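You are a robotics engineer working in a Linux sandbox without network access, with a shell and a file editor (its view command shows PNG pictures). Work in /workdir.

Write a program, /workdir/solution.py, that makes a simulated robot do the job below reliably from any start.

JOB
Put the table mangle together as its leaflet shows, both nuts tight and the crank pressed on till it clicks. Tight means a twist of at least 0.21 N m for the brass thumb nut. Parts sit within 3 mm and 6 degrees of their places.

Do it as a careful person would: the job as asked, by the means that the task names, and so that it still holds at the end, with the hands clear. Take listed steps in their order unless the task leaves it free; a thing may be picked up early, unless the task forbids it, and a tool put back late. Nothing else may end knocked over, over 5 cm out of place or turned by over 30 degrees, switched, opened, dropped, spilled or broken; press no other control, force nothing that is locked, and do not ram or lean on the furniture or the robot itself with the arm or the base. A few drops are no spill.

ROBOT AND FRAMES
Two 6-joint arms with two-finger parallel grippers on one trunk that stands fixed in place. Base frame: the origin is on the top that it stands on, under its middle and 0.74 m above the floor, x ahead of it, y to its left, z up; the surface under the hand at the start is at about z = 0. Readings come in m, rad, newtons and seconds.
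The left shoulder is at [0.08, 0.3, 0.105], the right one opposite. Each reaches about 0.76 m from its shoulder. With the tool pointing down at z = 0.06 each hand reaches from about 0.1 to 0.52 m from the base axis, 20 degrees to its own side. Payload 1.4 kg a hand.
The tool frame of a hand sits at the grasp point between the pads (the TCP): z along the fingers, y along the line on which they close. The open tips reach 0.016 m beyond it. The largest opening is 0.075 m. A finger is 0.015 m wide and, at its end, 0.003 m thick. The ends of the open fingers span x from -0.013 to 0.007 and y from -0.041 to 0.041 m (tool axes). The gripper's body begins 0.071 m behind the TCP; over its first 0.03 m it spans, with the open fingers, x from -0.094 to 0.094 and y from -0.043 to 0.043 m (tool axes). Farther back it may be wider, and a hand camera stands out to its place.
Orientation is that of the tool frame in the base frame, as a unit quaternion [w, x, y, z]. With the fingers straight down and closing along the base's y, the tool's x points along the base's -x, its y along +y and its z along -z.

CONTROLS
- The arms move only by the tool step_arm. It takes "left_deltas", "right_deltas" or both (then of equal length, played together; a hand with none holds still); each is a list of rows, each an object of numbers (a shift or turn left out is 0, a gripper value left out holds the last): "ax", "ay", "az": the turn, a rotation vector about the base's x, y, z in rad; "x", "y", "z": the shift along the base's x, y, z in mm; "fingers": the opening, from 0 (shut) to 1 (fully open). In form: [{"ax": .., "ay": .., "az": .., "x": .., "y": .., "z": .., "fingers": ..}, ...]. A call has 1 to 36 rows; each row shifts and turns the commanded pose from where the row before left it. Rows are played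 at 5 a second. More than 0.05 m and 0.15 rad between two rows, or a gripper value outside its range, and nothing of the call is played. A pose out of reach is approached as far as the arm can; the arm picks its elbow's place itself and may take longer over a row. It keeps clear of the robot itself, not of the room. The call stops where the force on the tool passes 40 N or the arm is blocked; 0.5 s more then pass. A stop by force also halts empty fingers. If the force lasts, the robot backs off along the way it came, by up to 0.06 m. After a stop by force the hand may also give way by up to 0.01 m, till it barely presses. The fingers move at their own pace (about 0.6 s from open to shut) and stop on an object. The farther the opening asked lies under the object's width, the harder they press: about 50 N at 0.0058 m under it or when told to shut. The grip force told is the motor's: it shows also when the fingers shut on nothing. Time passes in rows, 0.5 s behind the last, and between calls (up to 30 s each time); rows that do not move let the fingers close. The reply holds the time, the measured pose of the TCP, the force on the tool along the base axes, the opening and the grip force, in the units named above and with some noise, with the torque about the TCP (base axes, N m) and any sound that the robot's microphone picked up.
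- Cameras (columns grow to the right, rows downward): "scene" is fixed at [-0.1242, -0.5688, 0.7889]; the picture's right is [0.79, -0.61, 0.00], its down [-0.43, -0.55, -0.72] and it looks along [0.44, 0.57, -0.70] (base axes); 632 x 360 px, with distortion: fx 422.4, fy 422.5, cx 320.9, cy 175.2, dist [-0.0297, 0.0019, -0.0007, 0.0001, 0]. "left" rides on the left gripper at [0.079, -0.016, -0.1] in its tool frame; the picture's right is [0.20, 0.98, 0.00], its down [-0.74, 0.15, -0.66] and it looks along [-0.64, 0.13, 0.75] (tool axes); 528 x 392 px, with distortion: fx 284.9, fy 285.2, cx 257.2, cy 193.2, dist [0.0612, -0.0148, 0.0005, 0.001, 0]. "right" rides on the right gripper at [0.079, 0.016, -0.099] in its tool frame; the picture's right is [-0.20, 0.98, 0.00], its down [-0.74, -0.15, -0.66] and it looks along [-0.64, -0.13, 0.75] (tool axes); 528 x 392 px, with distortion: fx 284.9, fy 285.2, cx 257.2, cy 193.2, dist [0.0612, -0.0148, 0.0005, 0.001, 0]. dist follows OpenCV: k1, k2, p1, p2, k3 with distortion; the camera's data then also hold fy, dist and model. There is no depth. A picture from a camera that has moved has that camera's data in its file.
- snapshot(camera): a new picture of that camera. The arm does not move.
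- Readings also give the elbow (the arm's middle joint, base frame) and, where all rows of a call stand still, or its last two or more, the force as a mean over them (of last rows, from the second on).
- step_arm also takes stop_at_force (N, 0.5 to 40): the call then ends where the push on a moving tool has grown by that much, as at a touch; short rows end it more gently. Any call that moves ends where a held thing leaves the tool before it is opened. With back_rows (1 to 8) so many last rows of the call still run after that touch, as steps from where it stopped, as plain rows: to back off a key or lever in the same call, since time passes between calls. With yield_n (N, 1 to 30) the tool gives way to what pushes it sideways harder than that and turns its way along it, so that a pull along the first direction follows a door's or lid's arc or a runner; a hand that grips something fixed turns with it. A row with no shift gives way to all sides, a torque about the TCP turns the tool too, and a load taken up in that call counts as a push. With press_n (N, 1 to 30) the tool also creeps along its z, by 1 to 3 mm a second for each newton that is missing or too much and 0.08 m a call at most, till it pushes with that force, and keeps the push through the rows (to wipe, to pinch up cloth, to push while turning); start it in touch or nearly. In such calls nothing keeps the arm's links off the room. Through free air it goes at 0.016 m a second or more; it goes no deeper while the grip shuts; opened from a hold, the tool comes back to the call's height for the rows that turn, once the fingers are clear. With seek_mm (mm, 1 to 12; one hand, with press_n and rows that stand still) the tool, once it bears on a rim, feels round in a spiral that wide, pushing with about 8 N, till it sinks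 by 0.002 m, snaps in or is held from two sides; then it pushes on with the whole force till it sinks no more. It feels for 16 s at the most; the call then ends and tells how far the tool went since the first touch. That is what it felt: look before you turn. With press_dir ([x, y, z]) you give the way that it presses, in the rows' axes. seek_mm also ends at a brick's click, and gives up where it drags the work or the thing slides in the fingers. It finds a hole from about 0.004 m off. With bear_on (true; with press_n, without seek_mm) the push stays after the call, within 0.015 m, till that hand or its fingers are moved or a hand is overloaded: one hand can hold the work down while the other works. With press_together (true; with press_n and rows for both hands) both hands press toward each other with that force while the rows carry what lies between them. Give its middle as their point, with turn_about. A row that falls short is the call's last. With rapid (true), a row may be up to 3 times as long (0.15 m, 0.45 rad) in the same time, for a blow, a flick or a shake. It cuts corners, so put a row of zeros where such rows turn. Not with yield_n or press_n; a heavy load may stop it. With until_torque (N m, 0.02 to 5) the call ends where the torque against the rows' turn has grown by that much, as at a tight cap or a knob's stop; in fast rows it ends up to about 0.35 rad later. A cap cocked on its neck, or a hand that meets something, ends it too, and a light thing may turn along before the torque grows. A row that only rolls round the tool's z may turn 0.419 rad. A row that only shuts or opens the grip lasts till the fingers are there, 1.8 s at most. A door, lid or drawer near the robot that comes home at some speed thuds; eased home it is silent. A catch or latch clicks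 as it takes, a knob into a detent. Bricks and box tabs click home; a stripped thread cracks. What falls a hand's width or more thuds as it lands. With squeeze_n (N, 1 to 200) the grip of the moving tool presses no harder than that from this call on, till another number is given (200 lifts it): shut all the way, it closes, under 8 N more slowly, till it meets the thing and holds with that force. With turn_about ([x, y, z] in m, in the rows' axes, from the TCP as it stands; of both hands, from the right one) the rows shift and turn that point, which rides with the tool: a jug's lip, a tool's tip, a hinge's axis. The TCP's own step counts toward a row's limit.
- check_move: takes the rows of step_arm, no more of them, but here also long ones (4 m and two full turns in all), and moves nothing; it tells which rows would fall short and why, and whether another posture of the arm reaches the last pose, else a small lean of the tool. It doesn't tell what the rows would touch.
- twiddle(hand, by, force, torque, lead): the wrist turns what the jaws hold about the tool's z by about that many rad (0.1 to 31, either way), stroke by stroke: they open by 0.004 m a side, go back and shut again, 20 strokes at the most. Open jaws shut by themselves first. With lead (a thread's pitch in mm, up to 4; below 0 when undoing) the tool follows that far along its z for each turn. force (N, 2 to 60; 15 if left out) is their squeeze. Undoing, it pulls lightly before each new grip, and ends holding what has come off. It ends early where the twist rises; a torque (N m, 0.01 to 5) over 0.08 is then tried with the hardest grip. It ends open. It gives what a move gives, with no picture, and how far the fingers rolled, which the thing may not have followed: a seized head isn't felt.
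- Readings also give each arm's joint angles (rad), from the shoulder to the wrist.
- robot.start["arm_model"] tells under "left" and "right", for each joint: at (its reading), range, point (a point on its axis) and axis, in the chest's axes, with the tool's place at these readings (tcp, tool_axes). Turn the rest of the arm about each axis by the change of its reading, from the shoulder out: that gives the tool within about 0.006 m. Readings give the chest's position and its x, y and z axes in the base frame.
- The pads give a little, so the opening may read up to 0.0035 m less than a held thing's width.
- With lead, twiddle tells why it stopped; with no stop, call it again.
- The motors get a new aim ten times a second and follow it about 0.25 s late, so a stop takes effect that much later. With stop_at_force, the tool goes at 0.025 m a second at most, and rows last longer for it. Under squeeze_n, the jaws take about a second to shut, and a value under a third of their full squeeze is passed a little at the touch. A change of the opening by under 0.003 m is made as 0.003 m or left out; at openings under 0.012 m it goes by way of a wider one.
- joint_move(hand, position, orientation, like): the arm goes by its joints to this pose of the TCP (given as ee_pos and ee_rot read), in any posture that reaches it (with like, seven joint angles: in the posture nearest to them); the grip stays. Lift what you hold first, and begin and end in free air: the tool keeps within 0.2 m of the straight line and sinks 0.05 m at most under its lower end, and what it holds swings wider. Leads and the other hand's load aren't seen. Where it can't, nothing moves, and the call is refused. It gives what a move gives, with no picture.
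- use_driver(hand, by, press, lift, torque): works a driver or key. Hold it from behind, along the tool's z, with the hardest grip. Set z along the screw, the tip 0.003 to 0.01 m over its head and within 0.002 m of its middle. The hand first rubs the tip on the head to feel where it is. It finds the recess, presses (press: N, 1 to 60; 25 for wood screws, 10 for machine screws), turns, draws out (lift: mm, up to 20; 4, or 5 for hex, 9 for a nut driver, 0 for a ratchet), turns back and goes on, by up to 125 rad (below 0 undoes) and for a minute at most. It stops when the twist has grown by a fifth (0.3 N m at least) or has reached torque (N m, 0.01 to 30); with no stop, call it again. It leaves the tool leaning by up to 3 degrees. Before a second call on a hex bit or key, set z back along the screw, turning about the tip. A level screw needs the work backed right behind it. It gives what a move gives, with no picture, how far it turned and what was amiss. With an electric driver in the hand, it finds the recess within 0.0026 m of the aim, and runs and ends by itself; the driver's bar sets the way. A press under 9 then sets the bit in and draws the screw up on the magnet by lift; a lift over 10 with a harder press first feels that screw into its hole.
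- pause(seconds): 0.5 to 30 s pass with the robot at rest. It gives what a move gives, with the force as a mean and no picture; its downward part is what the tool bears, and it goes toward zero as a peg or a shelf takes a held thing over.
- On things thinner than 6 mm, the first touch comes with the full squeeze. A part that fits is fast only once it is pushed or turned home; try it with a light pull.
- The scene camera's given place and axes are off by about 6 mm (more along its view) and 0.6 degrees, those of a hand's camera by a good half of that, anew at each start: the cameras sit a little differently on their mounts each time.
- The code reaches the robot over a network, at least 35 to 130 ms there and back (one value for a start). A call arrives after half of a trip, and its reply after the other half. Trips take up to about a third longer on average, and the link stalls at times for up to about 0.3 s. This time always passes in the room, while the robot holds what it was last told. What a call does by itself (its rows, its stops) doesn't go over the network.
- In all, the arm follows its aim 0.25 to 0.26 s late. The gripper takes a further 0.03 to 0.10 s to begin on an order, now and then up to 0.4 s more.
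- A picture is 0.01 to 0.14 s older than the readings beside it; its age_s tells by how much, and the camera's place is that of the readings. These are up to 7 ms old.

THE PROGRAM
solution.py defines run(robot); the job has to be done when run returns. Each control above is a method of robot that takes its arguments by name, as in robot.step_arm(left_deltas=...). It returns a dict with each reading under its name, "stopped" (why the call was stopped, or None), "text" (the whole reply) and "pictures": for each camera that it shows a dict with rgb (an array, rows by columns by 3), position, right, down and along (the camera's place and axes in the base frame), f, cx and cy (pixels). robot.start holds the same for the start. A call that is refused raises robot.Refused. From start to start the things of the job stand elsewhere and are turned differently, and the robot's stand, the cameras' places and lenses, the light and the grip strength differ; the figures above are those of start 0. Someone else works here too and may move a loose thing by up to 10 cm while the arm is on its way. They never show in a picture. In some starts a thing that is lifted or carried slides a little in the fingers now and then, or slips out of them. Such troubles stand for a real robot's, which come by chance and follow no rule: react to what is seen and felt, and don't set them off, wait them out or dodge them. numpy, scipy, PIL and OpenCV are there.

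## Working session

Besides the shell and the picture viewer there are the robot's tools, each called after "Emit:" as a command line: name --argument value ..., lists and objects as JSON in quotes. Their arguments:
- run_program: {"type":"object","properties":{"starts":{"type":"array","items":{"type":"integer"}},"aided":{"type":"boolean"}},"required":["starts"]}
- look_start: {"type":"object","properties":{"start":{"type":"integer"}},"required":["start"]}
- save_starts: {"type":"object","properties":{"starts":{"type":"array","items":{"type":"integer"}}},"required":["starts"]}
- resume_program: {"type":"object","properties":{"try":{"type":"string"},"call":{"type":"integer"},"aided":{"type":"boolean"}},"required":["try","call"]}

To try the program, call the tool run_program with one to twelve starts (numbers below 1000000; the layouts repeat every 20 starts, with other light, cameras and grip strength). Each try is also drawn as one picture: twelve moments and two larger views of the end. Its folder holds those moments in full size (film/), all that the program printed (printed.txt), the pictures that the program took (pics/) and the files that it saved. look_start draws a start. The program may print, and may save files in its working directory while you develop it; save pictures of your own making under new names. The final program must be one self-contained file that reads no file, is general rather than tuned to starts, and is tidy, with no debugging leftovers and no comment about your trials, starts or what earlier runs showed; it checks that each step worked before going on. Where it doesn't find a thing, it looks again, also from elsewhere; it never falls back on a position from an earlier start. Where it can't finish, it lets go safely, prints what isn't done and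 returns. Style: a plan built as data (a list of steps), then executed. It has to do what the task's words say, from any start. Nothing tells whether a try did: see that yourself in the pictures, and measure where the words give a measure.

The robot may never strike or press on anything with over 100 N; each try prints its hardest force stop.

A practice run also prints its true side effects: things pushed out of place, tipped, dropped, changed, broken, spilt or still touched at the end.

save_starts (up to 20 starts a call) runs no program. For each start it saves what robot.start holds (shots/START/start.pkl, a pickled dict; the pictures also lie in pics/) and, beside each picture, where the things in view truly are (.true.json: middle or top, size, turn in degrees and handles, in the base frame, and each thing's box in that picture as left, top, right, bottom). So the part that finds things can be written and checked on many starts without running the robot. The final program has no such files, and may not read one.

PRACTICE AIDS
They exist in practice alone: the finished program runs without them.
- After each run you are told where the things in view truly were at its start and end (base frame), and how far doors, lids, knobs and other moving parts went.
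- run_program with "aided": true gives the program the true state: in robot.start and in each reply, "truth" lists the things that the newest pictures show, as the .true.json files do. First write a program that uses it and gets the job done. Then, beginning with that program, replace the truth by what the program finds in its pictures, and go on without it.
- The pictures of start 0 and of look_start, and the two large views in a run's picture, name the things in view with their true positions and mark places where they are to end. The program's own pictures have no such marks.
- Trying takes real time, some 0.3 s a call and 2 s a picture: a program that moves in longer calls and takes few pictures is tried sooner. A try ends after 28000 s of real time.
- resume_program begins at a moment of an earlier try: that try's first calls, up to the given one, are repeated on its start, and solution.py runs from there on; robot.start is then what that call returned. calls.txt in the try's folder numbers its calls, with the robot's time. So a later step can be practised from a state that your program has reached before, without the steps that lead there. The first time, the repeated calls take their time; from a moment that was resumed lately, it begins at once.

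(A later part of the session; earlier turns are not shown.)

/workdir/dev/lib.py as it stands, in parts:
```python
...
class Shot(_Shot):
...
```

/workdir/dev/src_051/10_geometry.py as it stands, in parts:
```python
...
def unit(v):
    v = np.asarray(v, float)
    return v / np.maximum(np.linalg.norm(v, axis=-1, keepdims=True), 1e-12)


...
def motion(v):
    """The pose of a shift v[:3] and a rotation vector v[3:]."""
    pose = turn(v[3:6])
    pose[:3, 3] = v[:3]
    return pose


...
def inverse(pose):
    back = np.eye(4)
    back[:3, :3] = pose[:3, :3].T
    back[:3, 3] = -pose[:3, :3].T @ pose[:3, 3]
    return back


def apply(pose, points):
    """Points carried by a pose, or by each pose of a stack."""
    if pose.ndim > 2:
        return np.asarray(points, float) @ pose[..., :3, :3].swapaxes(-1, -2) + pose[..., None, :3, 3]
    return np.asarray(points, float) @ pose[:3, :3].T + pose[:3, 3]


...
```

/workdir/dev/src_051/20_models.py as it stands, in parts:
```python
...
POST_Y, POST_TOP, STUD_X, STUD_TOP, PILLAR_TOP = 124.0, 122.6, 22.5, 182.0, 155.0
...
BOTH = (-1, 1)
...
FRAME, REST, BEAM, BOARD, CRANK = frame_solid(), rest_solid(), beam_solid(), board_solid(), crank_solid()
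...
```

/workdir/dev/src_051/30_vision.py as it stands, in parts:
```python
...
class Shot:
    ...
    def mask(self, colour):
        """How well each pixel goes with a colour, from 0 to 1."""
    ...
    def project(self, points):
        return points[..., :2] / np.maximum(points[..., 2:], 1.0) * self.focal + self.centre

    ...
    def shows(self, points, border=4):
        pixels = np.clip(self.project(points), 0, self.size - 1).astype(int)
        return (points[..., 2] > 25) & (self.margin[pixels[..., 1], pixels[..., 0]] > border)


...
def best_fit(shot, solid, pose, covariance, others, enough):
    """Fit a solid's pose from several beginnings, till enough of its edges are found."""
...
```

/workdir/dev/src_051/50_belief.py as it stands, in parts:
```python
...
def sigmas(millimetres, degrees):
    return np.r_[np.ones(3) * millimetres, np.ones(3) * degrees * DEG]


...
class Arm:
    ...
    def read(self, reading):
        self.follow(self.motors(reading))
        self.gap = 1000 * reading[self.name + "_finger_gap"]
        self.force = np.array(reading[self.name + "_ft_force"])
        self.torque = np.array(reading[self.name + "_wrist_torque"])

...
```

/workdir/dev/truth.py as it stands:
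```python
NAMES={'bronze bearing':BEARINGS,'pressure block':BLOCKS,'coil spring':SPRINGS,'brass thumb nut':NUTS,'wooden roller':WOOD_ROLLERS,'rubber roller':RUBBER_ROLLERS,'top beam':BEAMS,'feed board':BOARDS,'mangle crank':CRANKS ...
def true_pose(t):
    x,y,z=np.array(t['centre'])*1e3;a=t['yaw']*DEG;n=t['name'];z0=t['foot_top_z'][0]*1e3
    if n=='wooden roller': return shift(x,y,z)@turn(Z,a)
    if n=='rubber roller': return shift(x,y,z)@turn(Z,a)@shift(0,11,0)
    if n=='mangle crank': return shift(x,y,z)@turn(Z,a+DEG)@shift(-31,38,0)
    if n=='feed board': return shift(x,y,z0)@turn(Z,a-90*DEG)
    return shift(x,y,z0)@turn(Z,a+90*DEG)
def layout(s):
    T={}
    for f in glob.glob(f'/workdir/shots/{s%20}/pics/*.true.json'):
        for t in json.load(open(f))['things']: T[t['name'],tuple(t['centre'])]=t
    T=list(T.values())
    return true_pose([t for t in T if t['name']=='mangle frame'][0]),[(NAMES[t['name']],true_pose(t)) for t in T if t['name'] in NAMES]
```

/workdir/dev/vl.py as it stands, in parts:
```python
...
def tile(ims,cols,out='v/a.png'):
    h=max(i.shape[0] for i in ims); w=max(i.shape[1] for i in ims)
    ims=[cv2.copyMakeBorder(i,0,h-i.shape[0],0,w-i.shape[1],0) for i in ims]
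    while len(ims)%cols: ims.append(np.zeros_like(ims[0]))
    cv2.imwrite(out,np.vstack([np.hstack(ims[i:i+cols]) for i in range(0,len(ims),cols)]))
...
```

```bash
cd /workdir && cut -c1-200 runs/054_start838/printed.txt | head -20
```

```text
scene {'name': 'mangle frame', 'centre': [0.392, -0.015, 0.091], 'size': [0.29, 0.155, 0.182], 'yaw': -87.0, 'tilt': 0, 'foot_top_z': [0.0, 0.182]}
scene {'name': 'coil spring', 'centre': [0.381, 0.109, 0.14], 'size': [0.017, 0.016, 0.026], 'yaw': -60.0, 'tilt': 4, 'foot_top_z': [0.127, 0.154]}
scene {'name': 'wooden roller', 'centre': [0.391, -0.015, 0.058], 'size': [0.044, 0.044, 0.28], 'yaw': 3.0, 'tilt': 90, 'foot_top_z': [0.027, 0.088]}
scene {'name': 'rubber roller', 'centre': [0.393, -0.024, 0.102], 'size': [0.044, 0.044, 0.302], 'yaw': 3.0, 'tilt': 90, 'foot_top_z': [0.075, 0.128]}
scene {'name': 'feed board', 'centre': [0.443, -0.012, 0.077], 'size': [0.2, 0.05, 0.022], 'yaw': 93.0, 'tilt': 0, 'foot_top_z': [0.066, 0.088]}
scene {'name': 'feed board', 'centre': [0.339, -0.018, 0.077], 'size': [0.2, 0.05, 0.022], 'yaw': -87.0, 'tilt': 0, 'foot_top_z': [0.066, 0.088]}
scene {'name': 'top beam', 'centre': [0.392, -0.014, 0.171], 'size': [0.276, 0.06, 0.032], 'yaw': -86.0, 'tilt': 0, 'foot_top_z': [0.155, 0.187]}
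scene {'name': 'brass thumb nut', 'centre': [0.422, -0.138, 0.173], 'size': [0.028, 0.028, 0.016], 'yaw': -70.0, 'tilt': 0, 'foot_top_z': [0.165, 0.181]}
scene {'name': 'brass thumb nut', 'centre': [0.362, 0.107, 0.173], 'size': [0.028, 0.028, 0.016], 'yaw': -34.0, 'tilt': 0, 'foot_top_z': [0.165, 0.181]}
scene {'name': 'mangle crank', 'centre': [0.403, -0.197, 0.071], 'size': [0.084, 0.022, 0.076], 'yaw': -177.0, 'tilt': 90, 'foot_top_z': [0.028, 0.113]}
#15 {'name': 'pressure block', 'centre': [0.398, -0.138, 0.121], 'size': [0.015, 0.027, 0.038], 'yaw': -87.0, 'tilt': 4, 'foot_top_z': [0.101, 0.14]}
#15 {'name': 'coil spring', 'centre': [0.396, -0.139, 0.14], 'size': [0.017, 0.016, 0.026], 'yaw': -60.0, 'tilt': 4, 'foot_top_z': [0.127, 0.154]}
#15 {'name': 'pressure block', 'centre': [0.384, 0.109, 0.121], 'size': [0.015, 0.027, 0.038], 'yaw': -87.0, 'tilt': 4, 'foot_top_z': [0.101, 0.14]}
#15 {'name': 'roller rest', 'centre': [0.204, -0.026, 0.018], 'size': [0.33, 0.125, 0.036], 'yaw': -92.0, 'tilt': 0, 'foot_top_z': [0.0, 0.036]}
#15 {'name': 'small parts tray', 'centre': [0.327, -0.398, 0.006], 'size': [0.17, 0.31, 0.012], 'yaw': -90.0, 'tilt': 0, 'foot_top_z': [0.0, 0.012]}
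#15 {'name': 'long parts tray', 'centre': [0.295, 0.323, 0.006], 'size': [0.26, 0.31, 0.012], 'yaw': -90.0, 'tilt': 0, 'foot_top_z': [0.0, 0.012]}
#17 {'name': 'yellow t-shirt', 'centre': [0.333, -0.601, 0.032], 'corners': [[0.432, -0.645, 0.002], [0.262, -0.501, 0.003], [0.232, -0.55, 0.004], [0.38, -0.719, 0.008]], 'top_z': 0.111, 'own_corners
#20 {'name': 'mangle leaflet', 'centre': [0.576, 0.376, 0.133], 'size': [0.42, 0.193, 0.265], 'yaw': -92.0, 'tilt': 0, 'foot_top_z': [0.0, 0.265]}
#20 {'name': 'teal towel', 'centre': [0.305, 0.542, 0.021], 'corners': [[0.416, 0.581, 0.014], [0.157, 0.6, 0.003], [0.154, 0.571, 0.01], [0.358, 0.475, 0.025]], 'top_z': 0.058, 'own_corners': [[0.322
#22 {'name': 'bronze bearing', 'centre': [0.384, 0.109, 0.046], 'size': [0.015, 0.027, 0.024], 'yaw': -87.0, 'tilt': 0, 'foot_top_z': [0.034, 0.058]}
```

```bash
cd /workdir && nproc; for d in runs/03[7-9]_start6* runs/040_start6*; do echo -n "$d:$(ls $d/fits 2>/dev/null | wc -l):$(grep -c STEP $d/log.txt 2>/dev/null) "; done; echo; ls -d runs/*/fits | wc -l; for d in $(ls -d runs/*/fits); do r=${d%/fits}; grep -q "STEP 20" $r/log.txt && echo -n "$r "; done; echo; cat dev/lib.py; grep -n "^def \|^class \|^    def " src/30_vision.py; sed -n '/^def best_fit/,/^def [a-z_]*(/p' src/30_vision.py; sed -n '/^class Shot/,/^def /p' src/30_vision.py; cat runs/052_start838/pics/913_left.json
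```

```text
2
runs/037_start601:239:6 runs/037_start603:501:5 runs/037_start605:227:6 runs/037_start607:270:6 runs/037_start609:396:5 runs/037_start613:212:6 runs/037_start614:196:6 runs/037_start616:208:6 runs/037_start618:204:6 runs/037_start619:397:5 runs/038_start600:0: runs/038_start602:0: runs/038_start604:0: runs/038_start606:0: runs/038_start608:0: runs/038_start611:0: runs/038_start613:0: runs/038_start615:0: runs/038_start617:0: runs/038_start619:0: runs/039_start601:0:8 runs/039_start602:0:6 runs/039_start604:0:10 runs/039_start606:0:10 runs/039_start610:0:6 runs/039_start611:0:10 runs/039_start613:0:10 runs/039_start615:0:10 runs/039_start616:0:10 runs/039_start617:0:10 runs/040_start601:0:15 runs/040_start602:0:21 runs/040_start608:0:21 runs/040_start618:0:6 
21

import sys,pickle,time,json,glob
for _f in sorted(glob.glob('/workdir/src/[0-9]*.py')): exec(compile(open(_f).read(),_f,'exec'))
np.set_printoptions(precision=2,suppress=True,linewidth=170)
_Shot=Shot
class Shot(_Shot):
    def __init__(s,p,gains=None): super().__init__(p,p.get('gains',whitening(p)) if gains is None else gains)
def canvas(shot,sc=1,gamma=.75): return cv2.resize((255*np.clip(shot.rgb[::-1,::-1,::-1]/255,0,1)**gamma).astype(np.uint8),None,fx=sc,fy=sc,interpolation=cv2.INTER_CUBIC)
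def draw(shot,items,sc=2,crop=None,gamma=.75):
    im=canvas(shot,sc,gamma)
    for e in items:
        if not len(e.points): continue
        pl,pk=edge_profiles(shot,e,5);t,w=pick_peaks(pl,pk,np.zeros(len(pl)),1.5)
        for u,tt,ww in zip(shot.size-1-e.pixels,t,w):
            c=(255,0,255) if ww>.3 and abs(tt)<.8 else ((0,255,255) if ww>.3 else (255,255,0))
            q=np.round((u+.5)*sc-.5).astype(int);im[max(q[1],0):q[1]+1+(sc>1.6),max(q[0],0):q[0]+1+(sc>1.6)]=c
    if crop is not None: im=im[int(crop[1]*sc):int(crop[3]*sc),int(crop[0]*sc):int(crop[2]*sc)]
    return im
def tile(ims,cols,out='/workdir/v/a.png'):
    ims=list(ims);h=max(i.shape[0] for i in ims); w=max(i.shape[1] for i in ims)
    ims=[cv2.copyMakeBorder(i,0,h-i.shape[0],0,w-i.shape[1],0) for i in ims]
    while len(ims)%cols: ims.append(np.zeros_like(ims[0]))
    cv2.imwrite(out,np.vstack([np.hstack(ims[i:i+cols]) for i in range(0,len(ims),cols)]))
def cov(*s): return np.diag(np.square(s))
def scatter(x,y,col,label='',size=400):
    im=np.full((size,size,3),255,np.uint8);x=np.asarray(x,float);y=np.asarray(y,float);f=lambda v,a:(v-a.min())/(np.ptp(a)+1e-9)*(size-40)+25
    for t in np.linspace(0,1,7):
        u,v=x.min()+t*np.ptp(x),y.min()+t*np.ptp(y);cv2.putText(im,'%.3g'%u,(int(f(u,x))-10,size-4),0,.35,0);cv2.putText(im,'%.3g'%v,(0,size-int(f(v,y))),0,.35,0)
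    for u,v,c in zip(x,y,col): cv2.circle(im,(int(f(u,x)),size-int(f(v,y))),2,tuple(map(int,c)),-1)
    cv2.putText(im,label,(40,12),0,.45,0);return im
30:def sample(image, pixels):
36:def whitening(picture):
42:class Shot:
45:    def __init__(self, picture, gains):
66:    def mask(self, colour):
83:    def grain(self):
91:    def project(self, points):
94:    def rays(self, pixels):
98:    def shows(self, points, border=4):
103:def cast_all(placed, rays):
113:def unblocked(placed, points):
118:def visible_edges(shot, solid, pose, others=(), most=700, guard=2.5):
130:    def beside(gap):
145:def edge_profiles(shot, edges, reach):
180:def pick_peaks(places, peaks, expected, width):
190:def fit_edges(shot, placing, covariance, others=(), start=None, rounds=4, most=700):
232:def best_fit(shot, solid, pose, covariance, others, enough):
243:def search_peaks(peaks, reach, slope, root, values, prior, generator):
def best_fit(shot, solid, pose, covariance, others, enough):
    """Fit a solid's pose from several beginnings, till enough of its edges are found."""
    most, fits = 700 + 500 * (solid is FRAME), []
    for start in (None, *np.random.default_rng(0).multivariate_normal(np.zeros(6), covariance, 5)):
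        fits.append(fit_edges(shot, lambda v: [(solid, pose @ motion(v))], covariance, others, start, most=most))
        if fits[-1].support > enough or fits[0].count < FEW_EDGES:
            break
    plenty = 0.7 * fits[0].count + 1
    return max(fits, key=lambda fit: fit.support * (fit.count >= FEW_EDGES) * min(1, fit.count / plenty))


def search_peaks(peaks, reach, slope, root, values, prior, generator):
class Shot:
    """A picture freed of distortion and colour cast, and its camera's pose as read."""

    def __init__(self, picture, gains):
        self.focal = np.array([picture["f"], picture.get("fy", picture["f"])])
        self.centre = np.array([picture["cx"], picture["cy"]])
        matrix = np.array([[self.focal[0], 0, self.centre[0]], [0, self.focal[1], self.centre[1]], [0, 0, 1]])
        rgb = np.asarray(picture["rgb"], np.float32)
        self.size = np.array(rgb.shape[1::-1])
        maps = cv2.initUndistortRectifyMap(matrix, np.array(picture.get("dist", np.zeros(5)), float), None,
                                           matrix, rgb.shape[1::-1], cv2.CV_32FC1)
        covered = (maps[0] >= 0) & (maps[0] <= self.size[0] - 1) & (maps[1] >= 0) & (maps[1] <= self.size[1] - 1)
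        self.margin = cv2.distanceTransform(np.pad(covered, 1).astype(np.uint8), cv2.DIST_L2, 3)[1:-1, 1:-1]
        self.rgb = np.clip(cv2.remap(rgb * gains, *maps, cv2.INTER_CUBIC, borderMode=cv2.BORDER_REPLICATE), 0, 290)
        smooth = cv2.GaussianBlur(self.rgb, (0, 0), 0.6)
        red, green, blue = smooth[..., 0], smooth[..., 1], smooth[..., 2]
        self.tone = np.dstack([(red + 2 * green + blue) / 4, 0.7 * (red - green), 0.35 * (red + green) - 0.7 * blue])
        self.hsv = cv2.cvtColor(cv2.GaussianBlur(self.rgb, (0, 0), 0.9) + 3, cv2.COLOR_RGB2HSV)
        self.masks = {}
        self.read = np.eye(4)
        axes = np.array([picture["right"], picture["down"], picture["along"]]).T
        self.read[:3, :3] = Rotation.from_matrix(axes).as_matrix()
        self.read[:3, 3] = 1000 * np.asarray(picture["position"])

    def mask(self, colour):
        """How well each pixel goes with a colour, from 0 to 1."""
        if colour == "cream":
            level = self.hsv[..., 2] * (1 - self.hsv[..., 1])
            coarse = np.clip(level, 1, 255).astype(np.uint8)
            wide = cv2.morphologyEx(cv2.medianBlur(coarse, 7), cv2.MORPH_OPEN, np.ones((31, 31)))
            brighter = level / np.maximum(wide, cv2.medianBlur(coarse, 61))
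            return self.mask("white") * np.clip((brighter - 1.08) / 0.14, 0, 1)
        if colour not in self.masks:
            low, high, pale, deep = COLOURS[colour]
            hue, saturation = self.hsv[..., 0], self.hsv[..., 1]
            off = np.abs((hue - (low + high) / 2 + 180) % 360 - 180) - (high - low) / 2
            fits = np.clip(0.5 + np.minimum(saturation - pale, deep - saturation) / 0.1, 0, 1)
            self.masks[colour] = fits if colour in NEUTRAL else fits * np.clip(0.5 - off / 8, 0, 1)
        return self.masks[colour]

    @cached_property
    def grain(self):
        """For each pixel the direction of the step there as a doubled angle, the longer the clearer the step."""
        dx, dy = (cv2.Sobel(self.tone, -1, *order, scale=1 / 8) for order in ((1, 0), (0, 1)))
        power = (dx * dx + dy * dy).sum(2)
        usual = (1.5 + 0.012 * self.tone[..., 0]) ** 2 + 0.6 * power + 0.4 * cv2.dilate(power, np.ones((5, 5)))
        doubled = np.dstack([(dx * dx - dy * dy).sum(2) / usual, 2 * (dx * dy).sum(2) / usual])
        return cv2.GaussianBlur(doubled, (0, 0), 0.8)

    def project(self, points):
        return points[..., :2] / np.maximum(points[..., 2:], 1.0) * self.focal + self.centre

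    def rays(self, pixels):
        flat = (np.asarray(pixels, float) - self.centre) / self.focal
        return unit(np.concatenate([flat, np.ones(flat.shape[:-1] + (1,))], -1))

    def shows(self, points, border=4):
        pixels = np.clip(self.project(points), 0, self.size - 1).astype(int)
        return (points[..., 2] > 25) & (self.margin[pixels[..., 1], pixels[..., 0]] > border)


def cast_all(placed, rays):
{"position": [0.3248, 0.2327, 0.2108], "right": [0.9288, 0.3398, -0.1481], "down": [0.204, -0.1349, 0.9696], "along": [0.3095, -0.9308, -0.1946], "f": 284.9, "cx": 257.2, "cy": 193.2, "fy": 285.2, "dist": [0.0612, -0.0148, 0.0005, 0.001, 0], "model": "radial", "age_s": 0.025}grep: runs/038_start600/log.txt: No such file or directory
grep: runs/038_start602/log.txt: No such file or directory
grep: runs/038_start604/log.txt: No such file or directory
grep: runs/038_start606/log.txt: No such file or directory
grep: runs/038_start608/log.txt: No such file or directory
grep: runs/038_start611/log.txt: No such file or directory
grep: runs/038_start613/log.txt: No such file or directory
grep: runs/038_start615/log.txt: No such file or directory
grep: runs/038_start617/log.txt: No such file or directory
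grep: runs/038_start619/log.txt: No such file or directory
```

```bash
cd /workdir && grep -h "REL seat True pressure" runs/03*/log.txt | head -40; grep -h "REL seat True spring" runs/03*/log.txt | head -30; sed -n '/^def fit_pose\|^def refine\|^def fit_edges/,/^def best_fit/p' src/30_vision.py | head -80
```

```text
def fit_edges(shot, placing, covariance, others=(), start=None, rounds=4, most=700):
    """Find the values for which placing(values), a list of (solid, pose in the camera), suits the picture.

    The values are expected round zero with the given covariance. The result tells how much the picture
    alone says about them, and which share of the edges in view were found where they belong: of all,
    and of those in the direction that fared worst.
    """
    size = len(covariance)
    prior = np.linalg.inv(covariance)
    values = np.zeros(size) if start is None else np.array(start, float)
    root = np.linalg.cholesky(covariance)
    generator = np.random.default_rng(1)
    for index in range(rounds):
        placed = placing(values)
        nudged = [placing(values + 1e-3 * root[:, k]) for k in range(size)]
        found, slopes = [], []
        for k, (solid, pose) in enumerate(placed):
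            edges = visible_edges(shot, solid, pose, [*placed[:k], *placed[k + 1:], *others], most // len(placed))
            found.append(edges)
            slopes.append(np.stack([((shot.project(apply(near[k][1], edges.points)) - edges.pixels)
                                     * edges.normals).sum(1) / 1e-3 for near in nudged], 1))
        edges = Edges(*(np.concatenate(part) for part in zip(*found)))
        if len(edges.points) < 8:
            return Fit(values, np.zeros((size, size)), 0.0, 0.0, len(edges.points))
        slope = np.vstack(slopes) @ np.linalg.inv(root)
        scale = (1.0, 0.3)[index] if index < min(2, rounds - 2) else 0.0
        reach = int(np.clip(2.8 * scale * np.percentile(np.linalg.norm(slope @ root, axis=1), 80), 5, 60))
        places, peaks = edge_profiles(shot, edges, reach)
        change = np.zeros(size)
        if scale:
            change = search_peaks(peaks, reach, slope, scale * root, values, prior, generator)
        for width in (2.5, 1.6, 1.1, 0.9) if index < rounds - 1 else (1.1, 0.9, 0.9):
            target, worth = pick_peaks(places, peaks, slope @ change, width)
            weight = worth / (1 + ((target - slope @ change) / (0.55 * width)) ** 2) ** 2
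            information = slope.T @ (slope * weight[:, None]) / 0.7 ** 2
            change = np.linalg.solve(information + prior, slope.T @ (weight * target) / 0.7 ** 2 - prior @ values)
        values = values + change
    hits = worth * (np.abs(target - slope @ change) < 1.1)
    facing = (edges.normals @ circle(np.zeros(3), Z, 1, 0.4)[0][:, :2].T) ** 2
    return Fit(values, information, hits.mean(), (hits @ facing / (facing.sum(0) + 0.1)).min(), len(hits))


def best_fit(shot, solid, pose, covariance, others, enough):
```

```bash
cd /workdir && cat > dev/lean.py <<'E'
import os
os.environ['OMP_NUM_THREADS']=os.environ['OPENBLAS_NUM_THREADS']='1'
exec(open('/workdir/dev/lib.py').read());exec(open('/workdir/dev/truth.py').read());cv2.setNumThreads(1)
def num(p): return int(os.path.basename(p).split('_')[0])
def load(p):
    d=json.load(open(p[:-4]+'.json'));d['rgb']=cv2.imread(p)[:,:,::-1];return d
def frame_in(shot,F):
    pose=inverse(shot.read)@F;b=inverse(pose)
    carry=np.kron(np.eye(2),b[:3,:3]);carry[:3,3:]=np.cross(b[:3,3],b[:3,:3].T).T
    C=carry@np.diag(sigmas(5,2.6)**2)@carry.T
    f=best_fit(shot,FRAME,pose,C,[],.4);pose=pose@motion(f.values)
    f=best_fit(shot,FRAME,pose,C*.05,[],0)
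    return pose@motion(f.values),f
if __name__=='__main__':
  for s in map(int,sys.argv[1:]):
    F,_=layout(s);ps=sorted(glob.glob(f'/workdir/runs/052_start{s}/pics/*t.png'),key=num);last=[];out=[]
    for p in ps:
        if num(p)<.3*num(ps[-1]): continue
        d=json.load(open(p[:-4]+'.json'));eye=apply(inverse(F),1e3*np.array(d['position']));al=F[:3,:3].T@d['along']
        ok=[sd for sd in BOTH for v in [np.array([0,sd*POST_Y,135])-eye] if np.linalg.norm(v)<330 and unit(v)@al>.78 and abs(unit(v)[0])<.8 and unit(v)[2]>-.85]
        if not ok or any(np.linalg.norm(eye-e)<12 and num(p)-n<60 for n,e in last): continue
        last.append((num(p),eye));shot=Shot(load(p));P,f=frame_in(shot,F)
        out.append((p,P,f.support,f.count,ok))
    pickle.dump(out,open(f'/tmp/lean{s}.pkl','wb'));print(s,len(out),np.round([o[2] for o in out],2),flush=True)
E
time (python3 dev/lean.py 838 840 & python3 dev/lean.py 837 832; wait); sed -n '/def check_others/,/^    def [a-z_]*(self/p' src/75_finding.py | head -5
```

```text
837 35 [0.29 0.31 0.19 0.36 0.18 0.39 0.3  0.38 0.36 0.08 0.09 0.4  0.13 0.1  0.16 0.19 0.14 0.17 0.18 0.17 0.17 0.25 0.21 0.29 0.09 0.1  0.13 0.12 0.13 0.21 0.24 0.27 0.37
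 0.33 0.41]
838 37 [0.3  0.2  0.41 0.13 0.4  0.13 0.11 0.12 0.09 0.16 0.11 0.09 0.19 0.14 0.19 0.27 0.17 0.13 0.14 0.15 0.12 0.17 0.14 0.24 0.27 0.09 0.07 0.09 0.1  0.16 0.16 0.22 0.28
 0.37 0.34 0.33 0.3 ]
832 36 [0.3  0.46 0.41 0.34 0.28 0.42 0.36 0.23 0.45 0.04 0.05 0.05 0.08 0.45 0.22 0.27 0.11 0.12 0.17 0.46 0.15 0.16 0.18 0.18 0.18 0.19 0.26 0.07 0.08 0.13 0.11 0.09 0.31
 0.29 0.23 0.2 ]
840 37 [0.26 0.24 0.41 0.19 0.12 0.21 0.24 0.21 0.24 0.04 0.05 0.07 0.12 0.17 0.13 0.21 0.19 0.18 0.2  0.17 0.19 0.2  0.25 0.31 0.06 0.08 0.09 0.1  0.16 0.08 0.13 0.2  0.22
 0.29 0.21 0.19 0.34]
    def check_others(self, part):
        """Forget the loose parts that have left their places, for a missing part may lie just there."""
        for other in self.parts:
            loose = other is not part and other in self.things and other.parent is None
            if loose and (other.kind.size < 100 or other.distance(part.middle) < 100):
real	0m38.824s
user	1m10.512s
sys	0m0.605s
```

```bash
cd /workdir && cat > dev/lean2.py <<'E'
__name__='x';exec(open('/workdir/dev/lean.py').read())
rows=[]
for s in (838,837,840,832):
    out=pickle.load(open(f'/tmp/lean{s}.pkl','rb'))
    for sd in BOTH:
        ims=[]
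        for p,P,sup,n,ok in out:
            if sup<.185: continue
            shot=Shot(load(p))
            if not shot.shows(apply(P,np.array([[0,sd*POST_Y,135.],[0,sd*POST_Y,128.]])),6).all(): continue
            eye=inverse(P)[:3,3]
            if sd not in ok: continue
            xs,zs=np.meshgrid(np.arange(-32,32,1/3),np.arange(165,105,-1/3))
            px=shot.project(apply(P,np.stack([xs,0*xs+sd*POST_Y,zs],-1).reshape(-1,3))).reshape(*xs.shape,2).astype(np.float32)
            im=cv2.remap(shot.rgb,px[...,0],px[...,1],cv2.INTER_CUBIC);im=np.ascontiguousarray((255*np.clip(im[...,::-1]/255,0,1)**.7).astype(np.uint8))
            red=cv2.remap(shot.mask('red').astype(np.float32),px[...,0],px[...,1],cv2.INTER_LINEAR)
            for x in (-16.4,-8.15,8.15,16.4): im[::3,int((x+32)*3)]=(0,255,255)
            cv2.putText(im,'%d %s %d %.2f'%(s,'RL'[sd>0],num(p),sup),(2,12),0,.45,(255,255,0),1);ims.append((sup,num(p),im))
        ims=[i for _,_,i in sorted(sorted(ims,key=lambda e:-e[0])[:10],key=lambda e:e[1])]
        while len(ims)<10: ims.append(np.zeros((180,192,3),np.uint8))
        rows+=ims
tile(rows,10,'/workdir/v/lean.png')
E
python3 dev/lean2.py
```

```text
(no output)
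```

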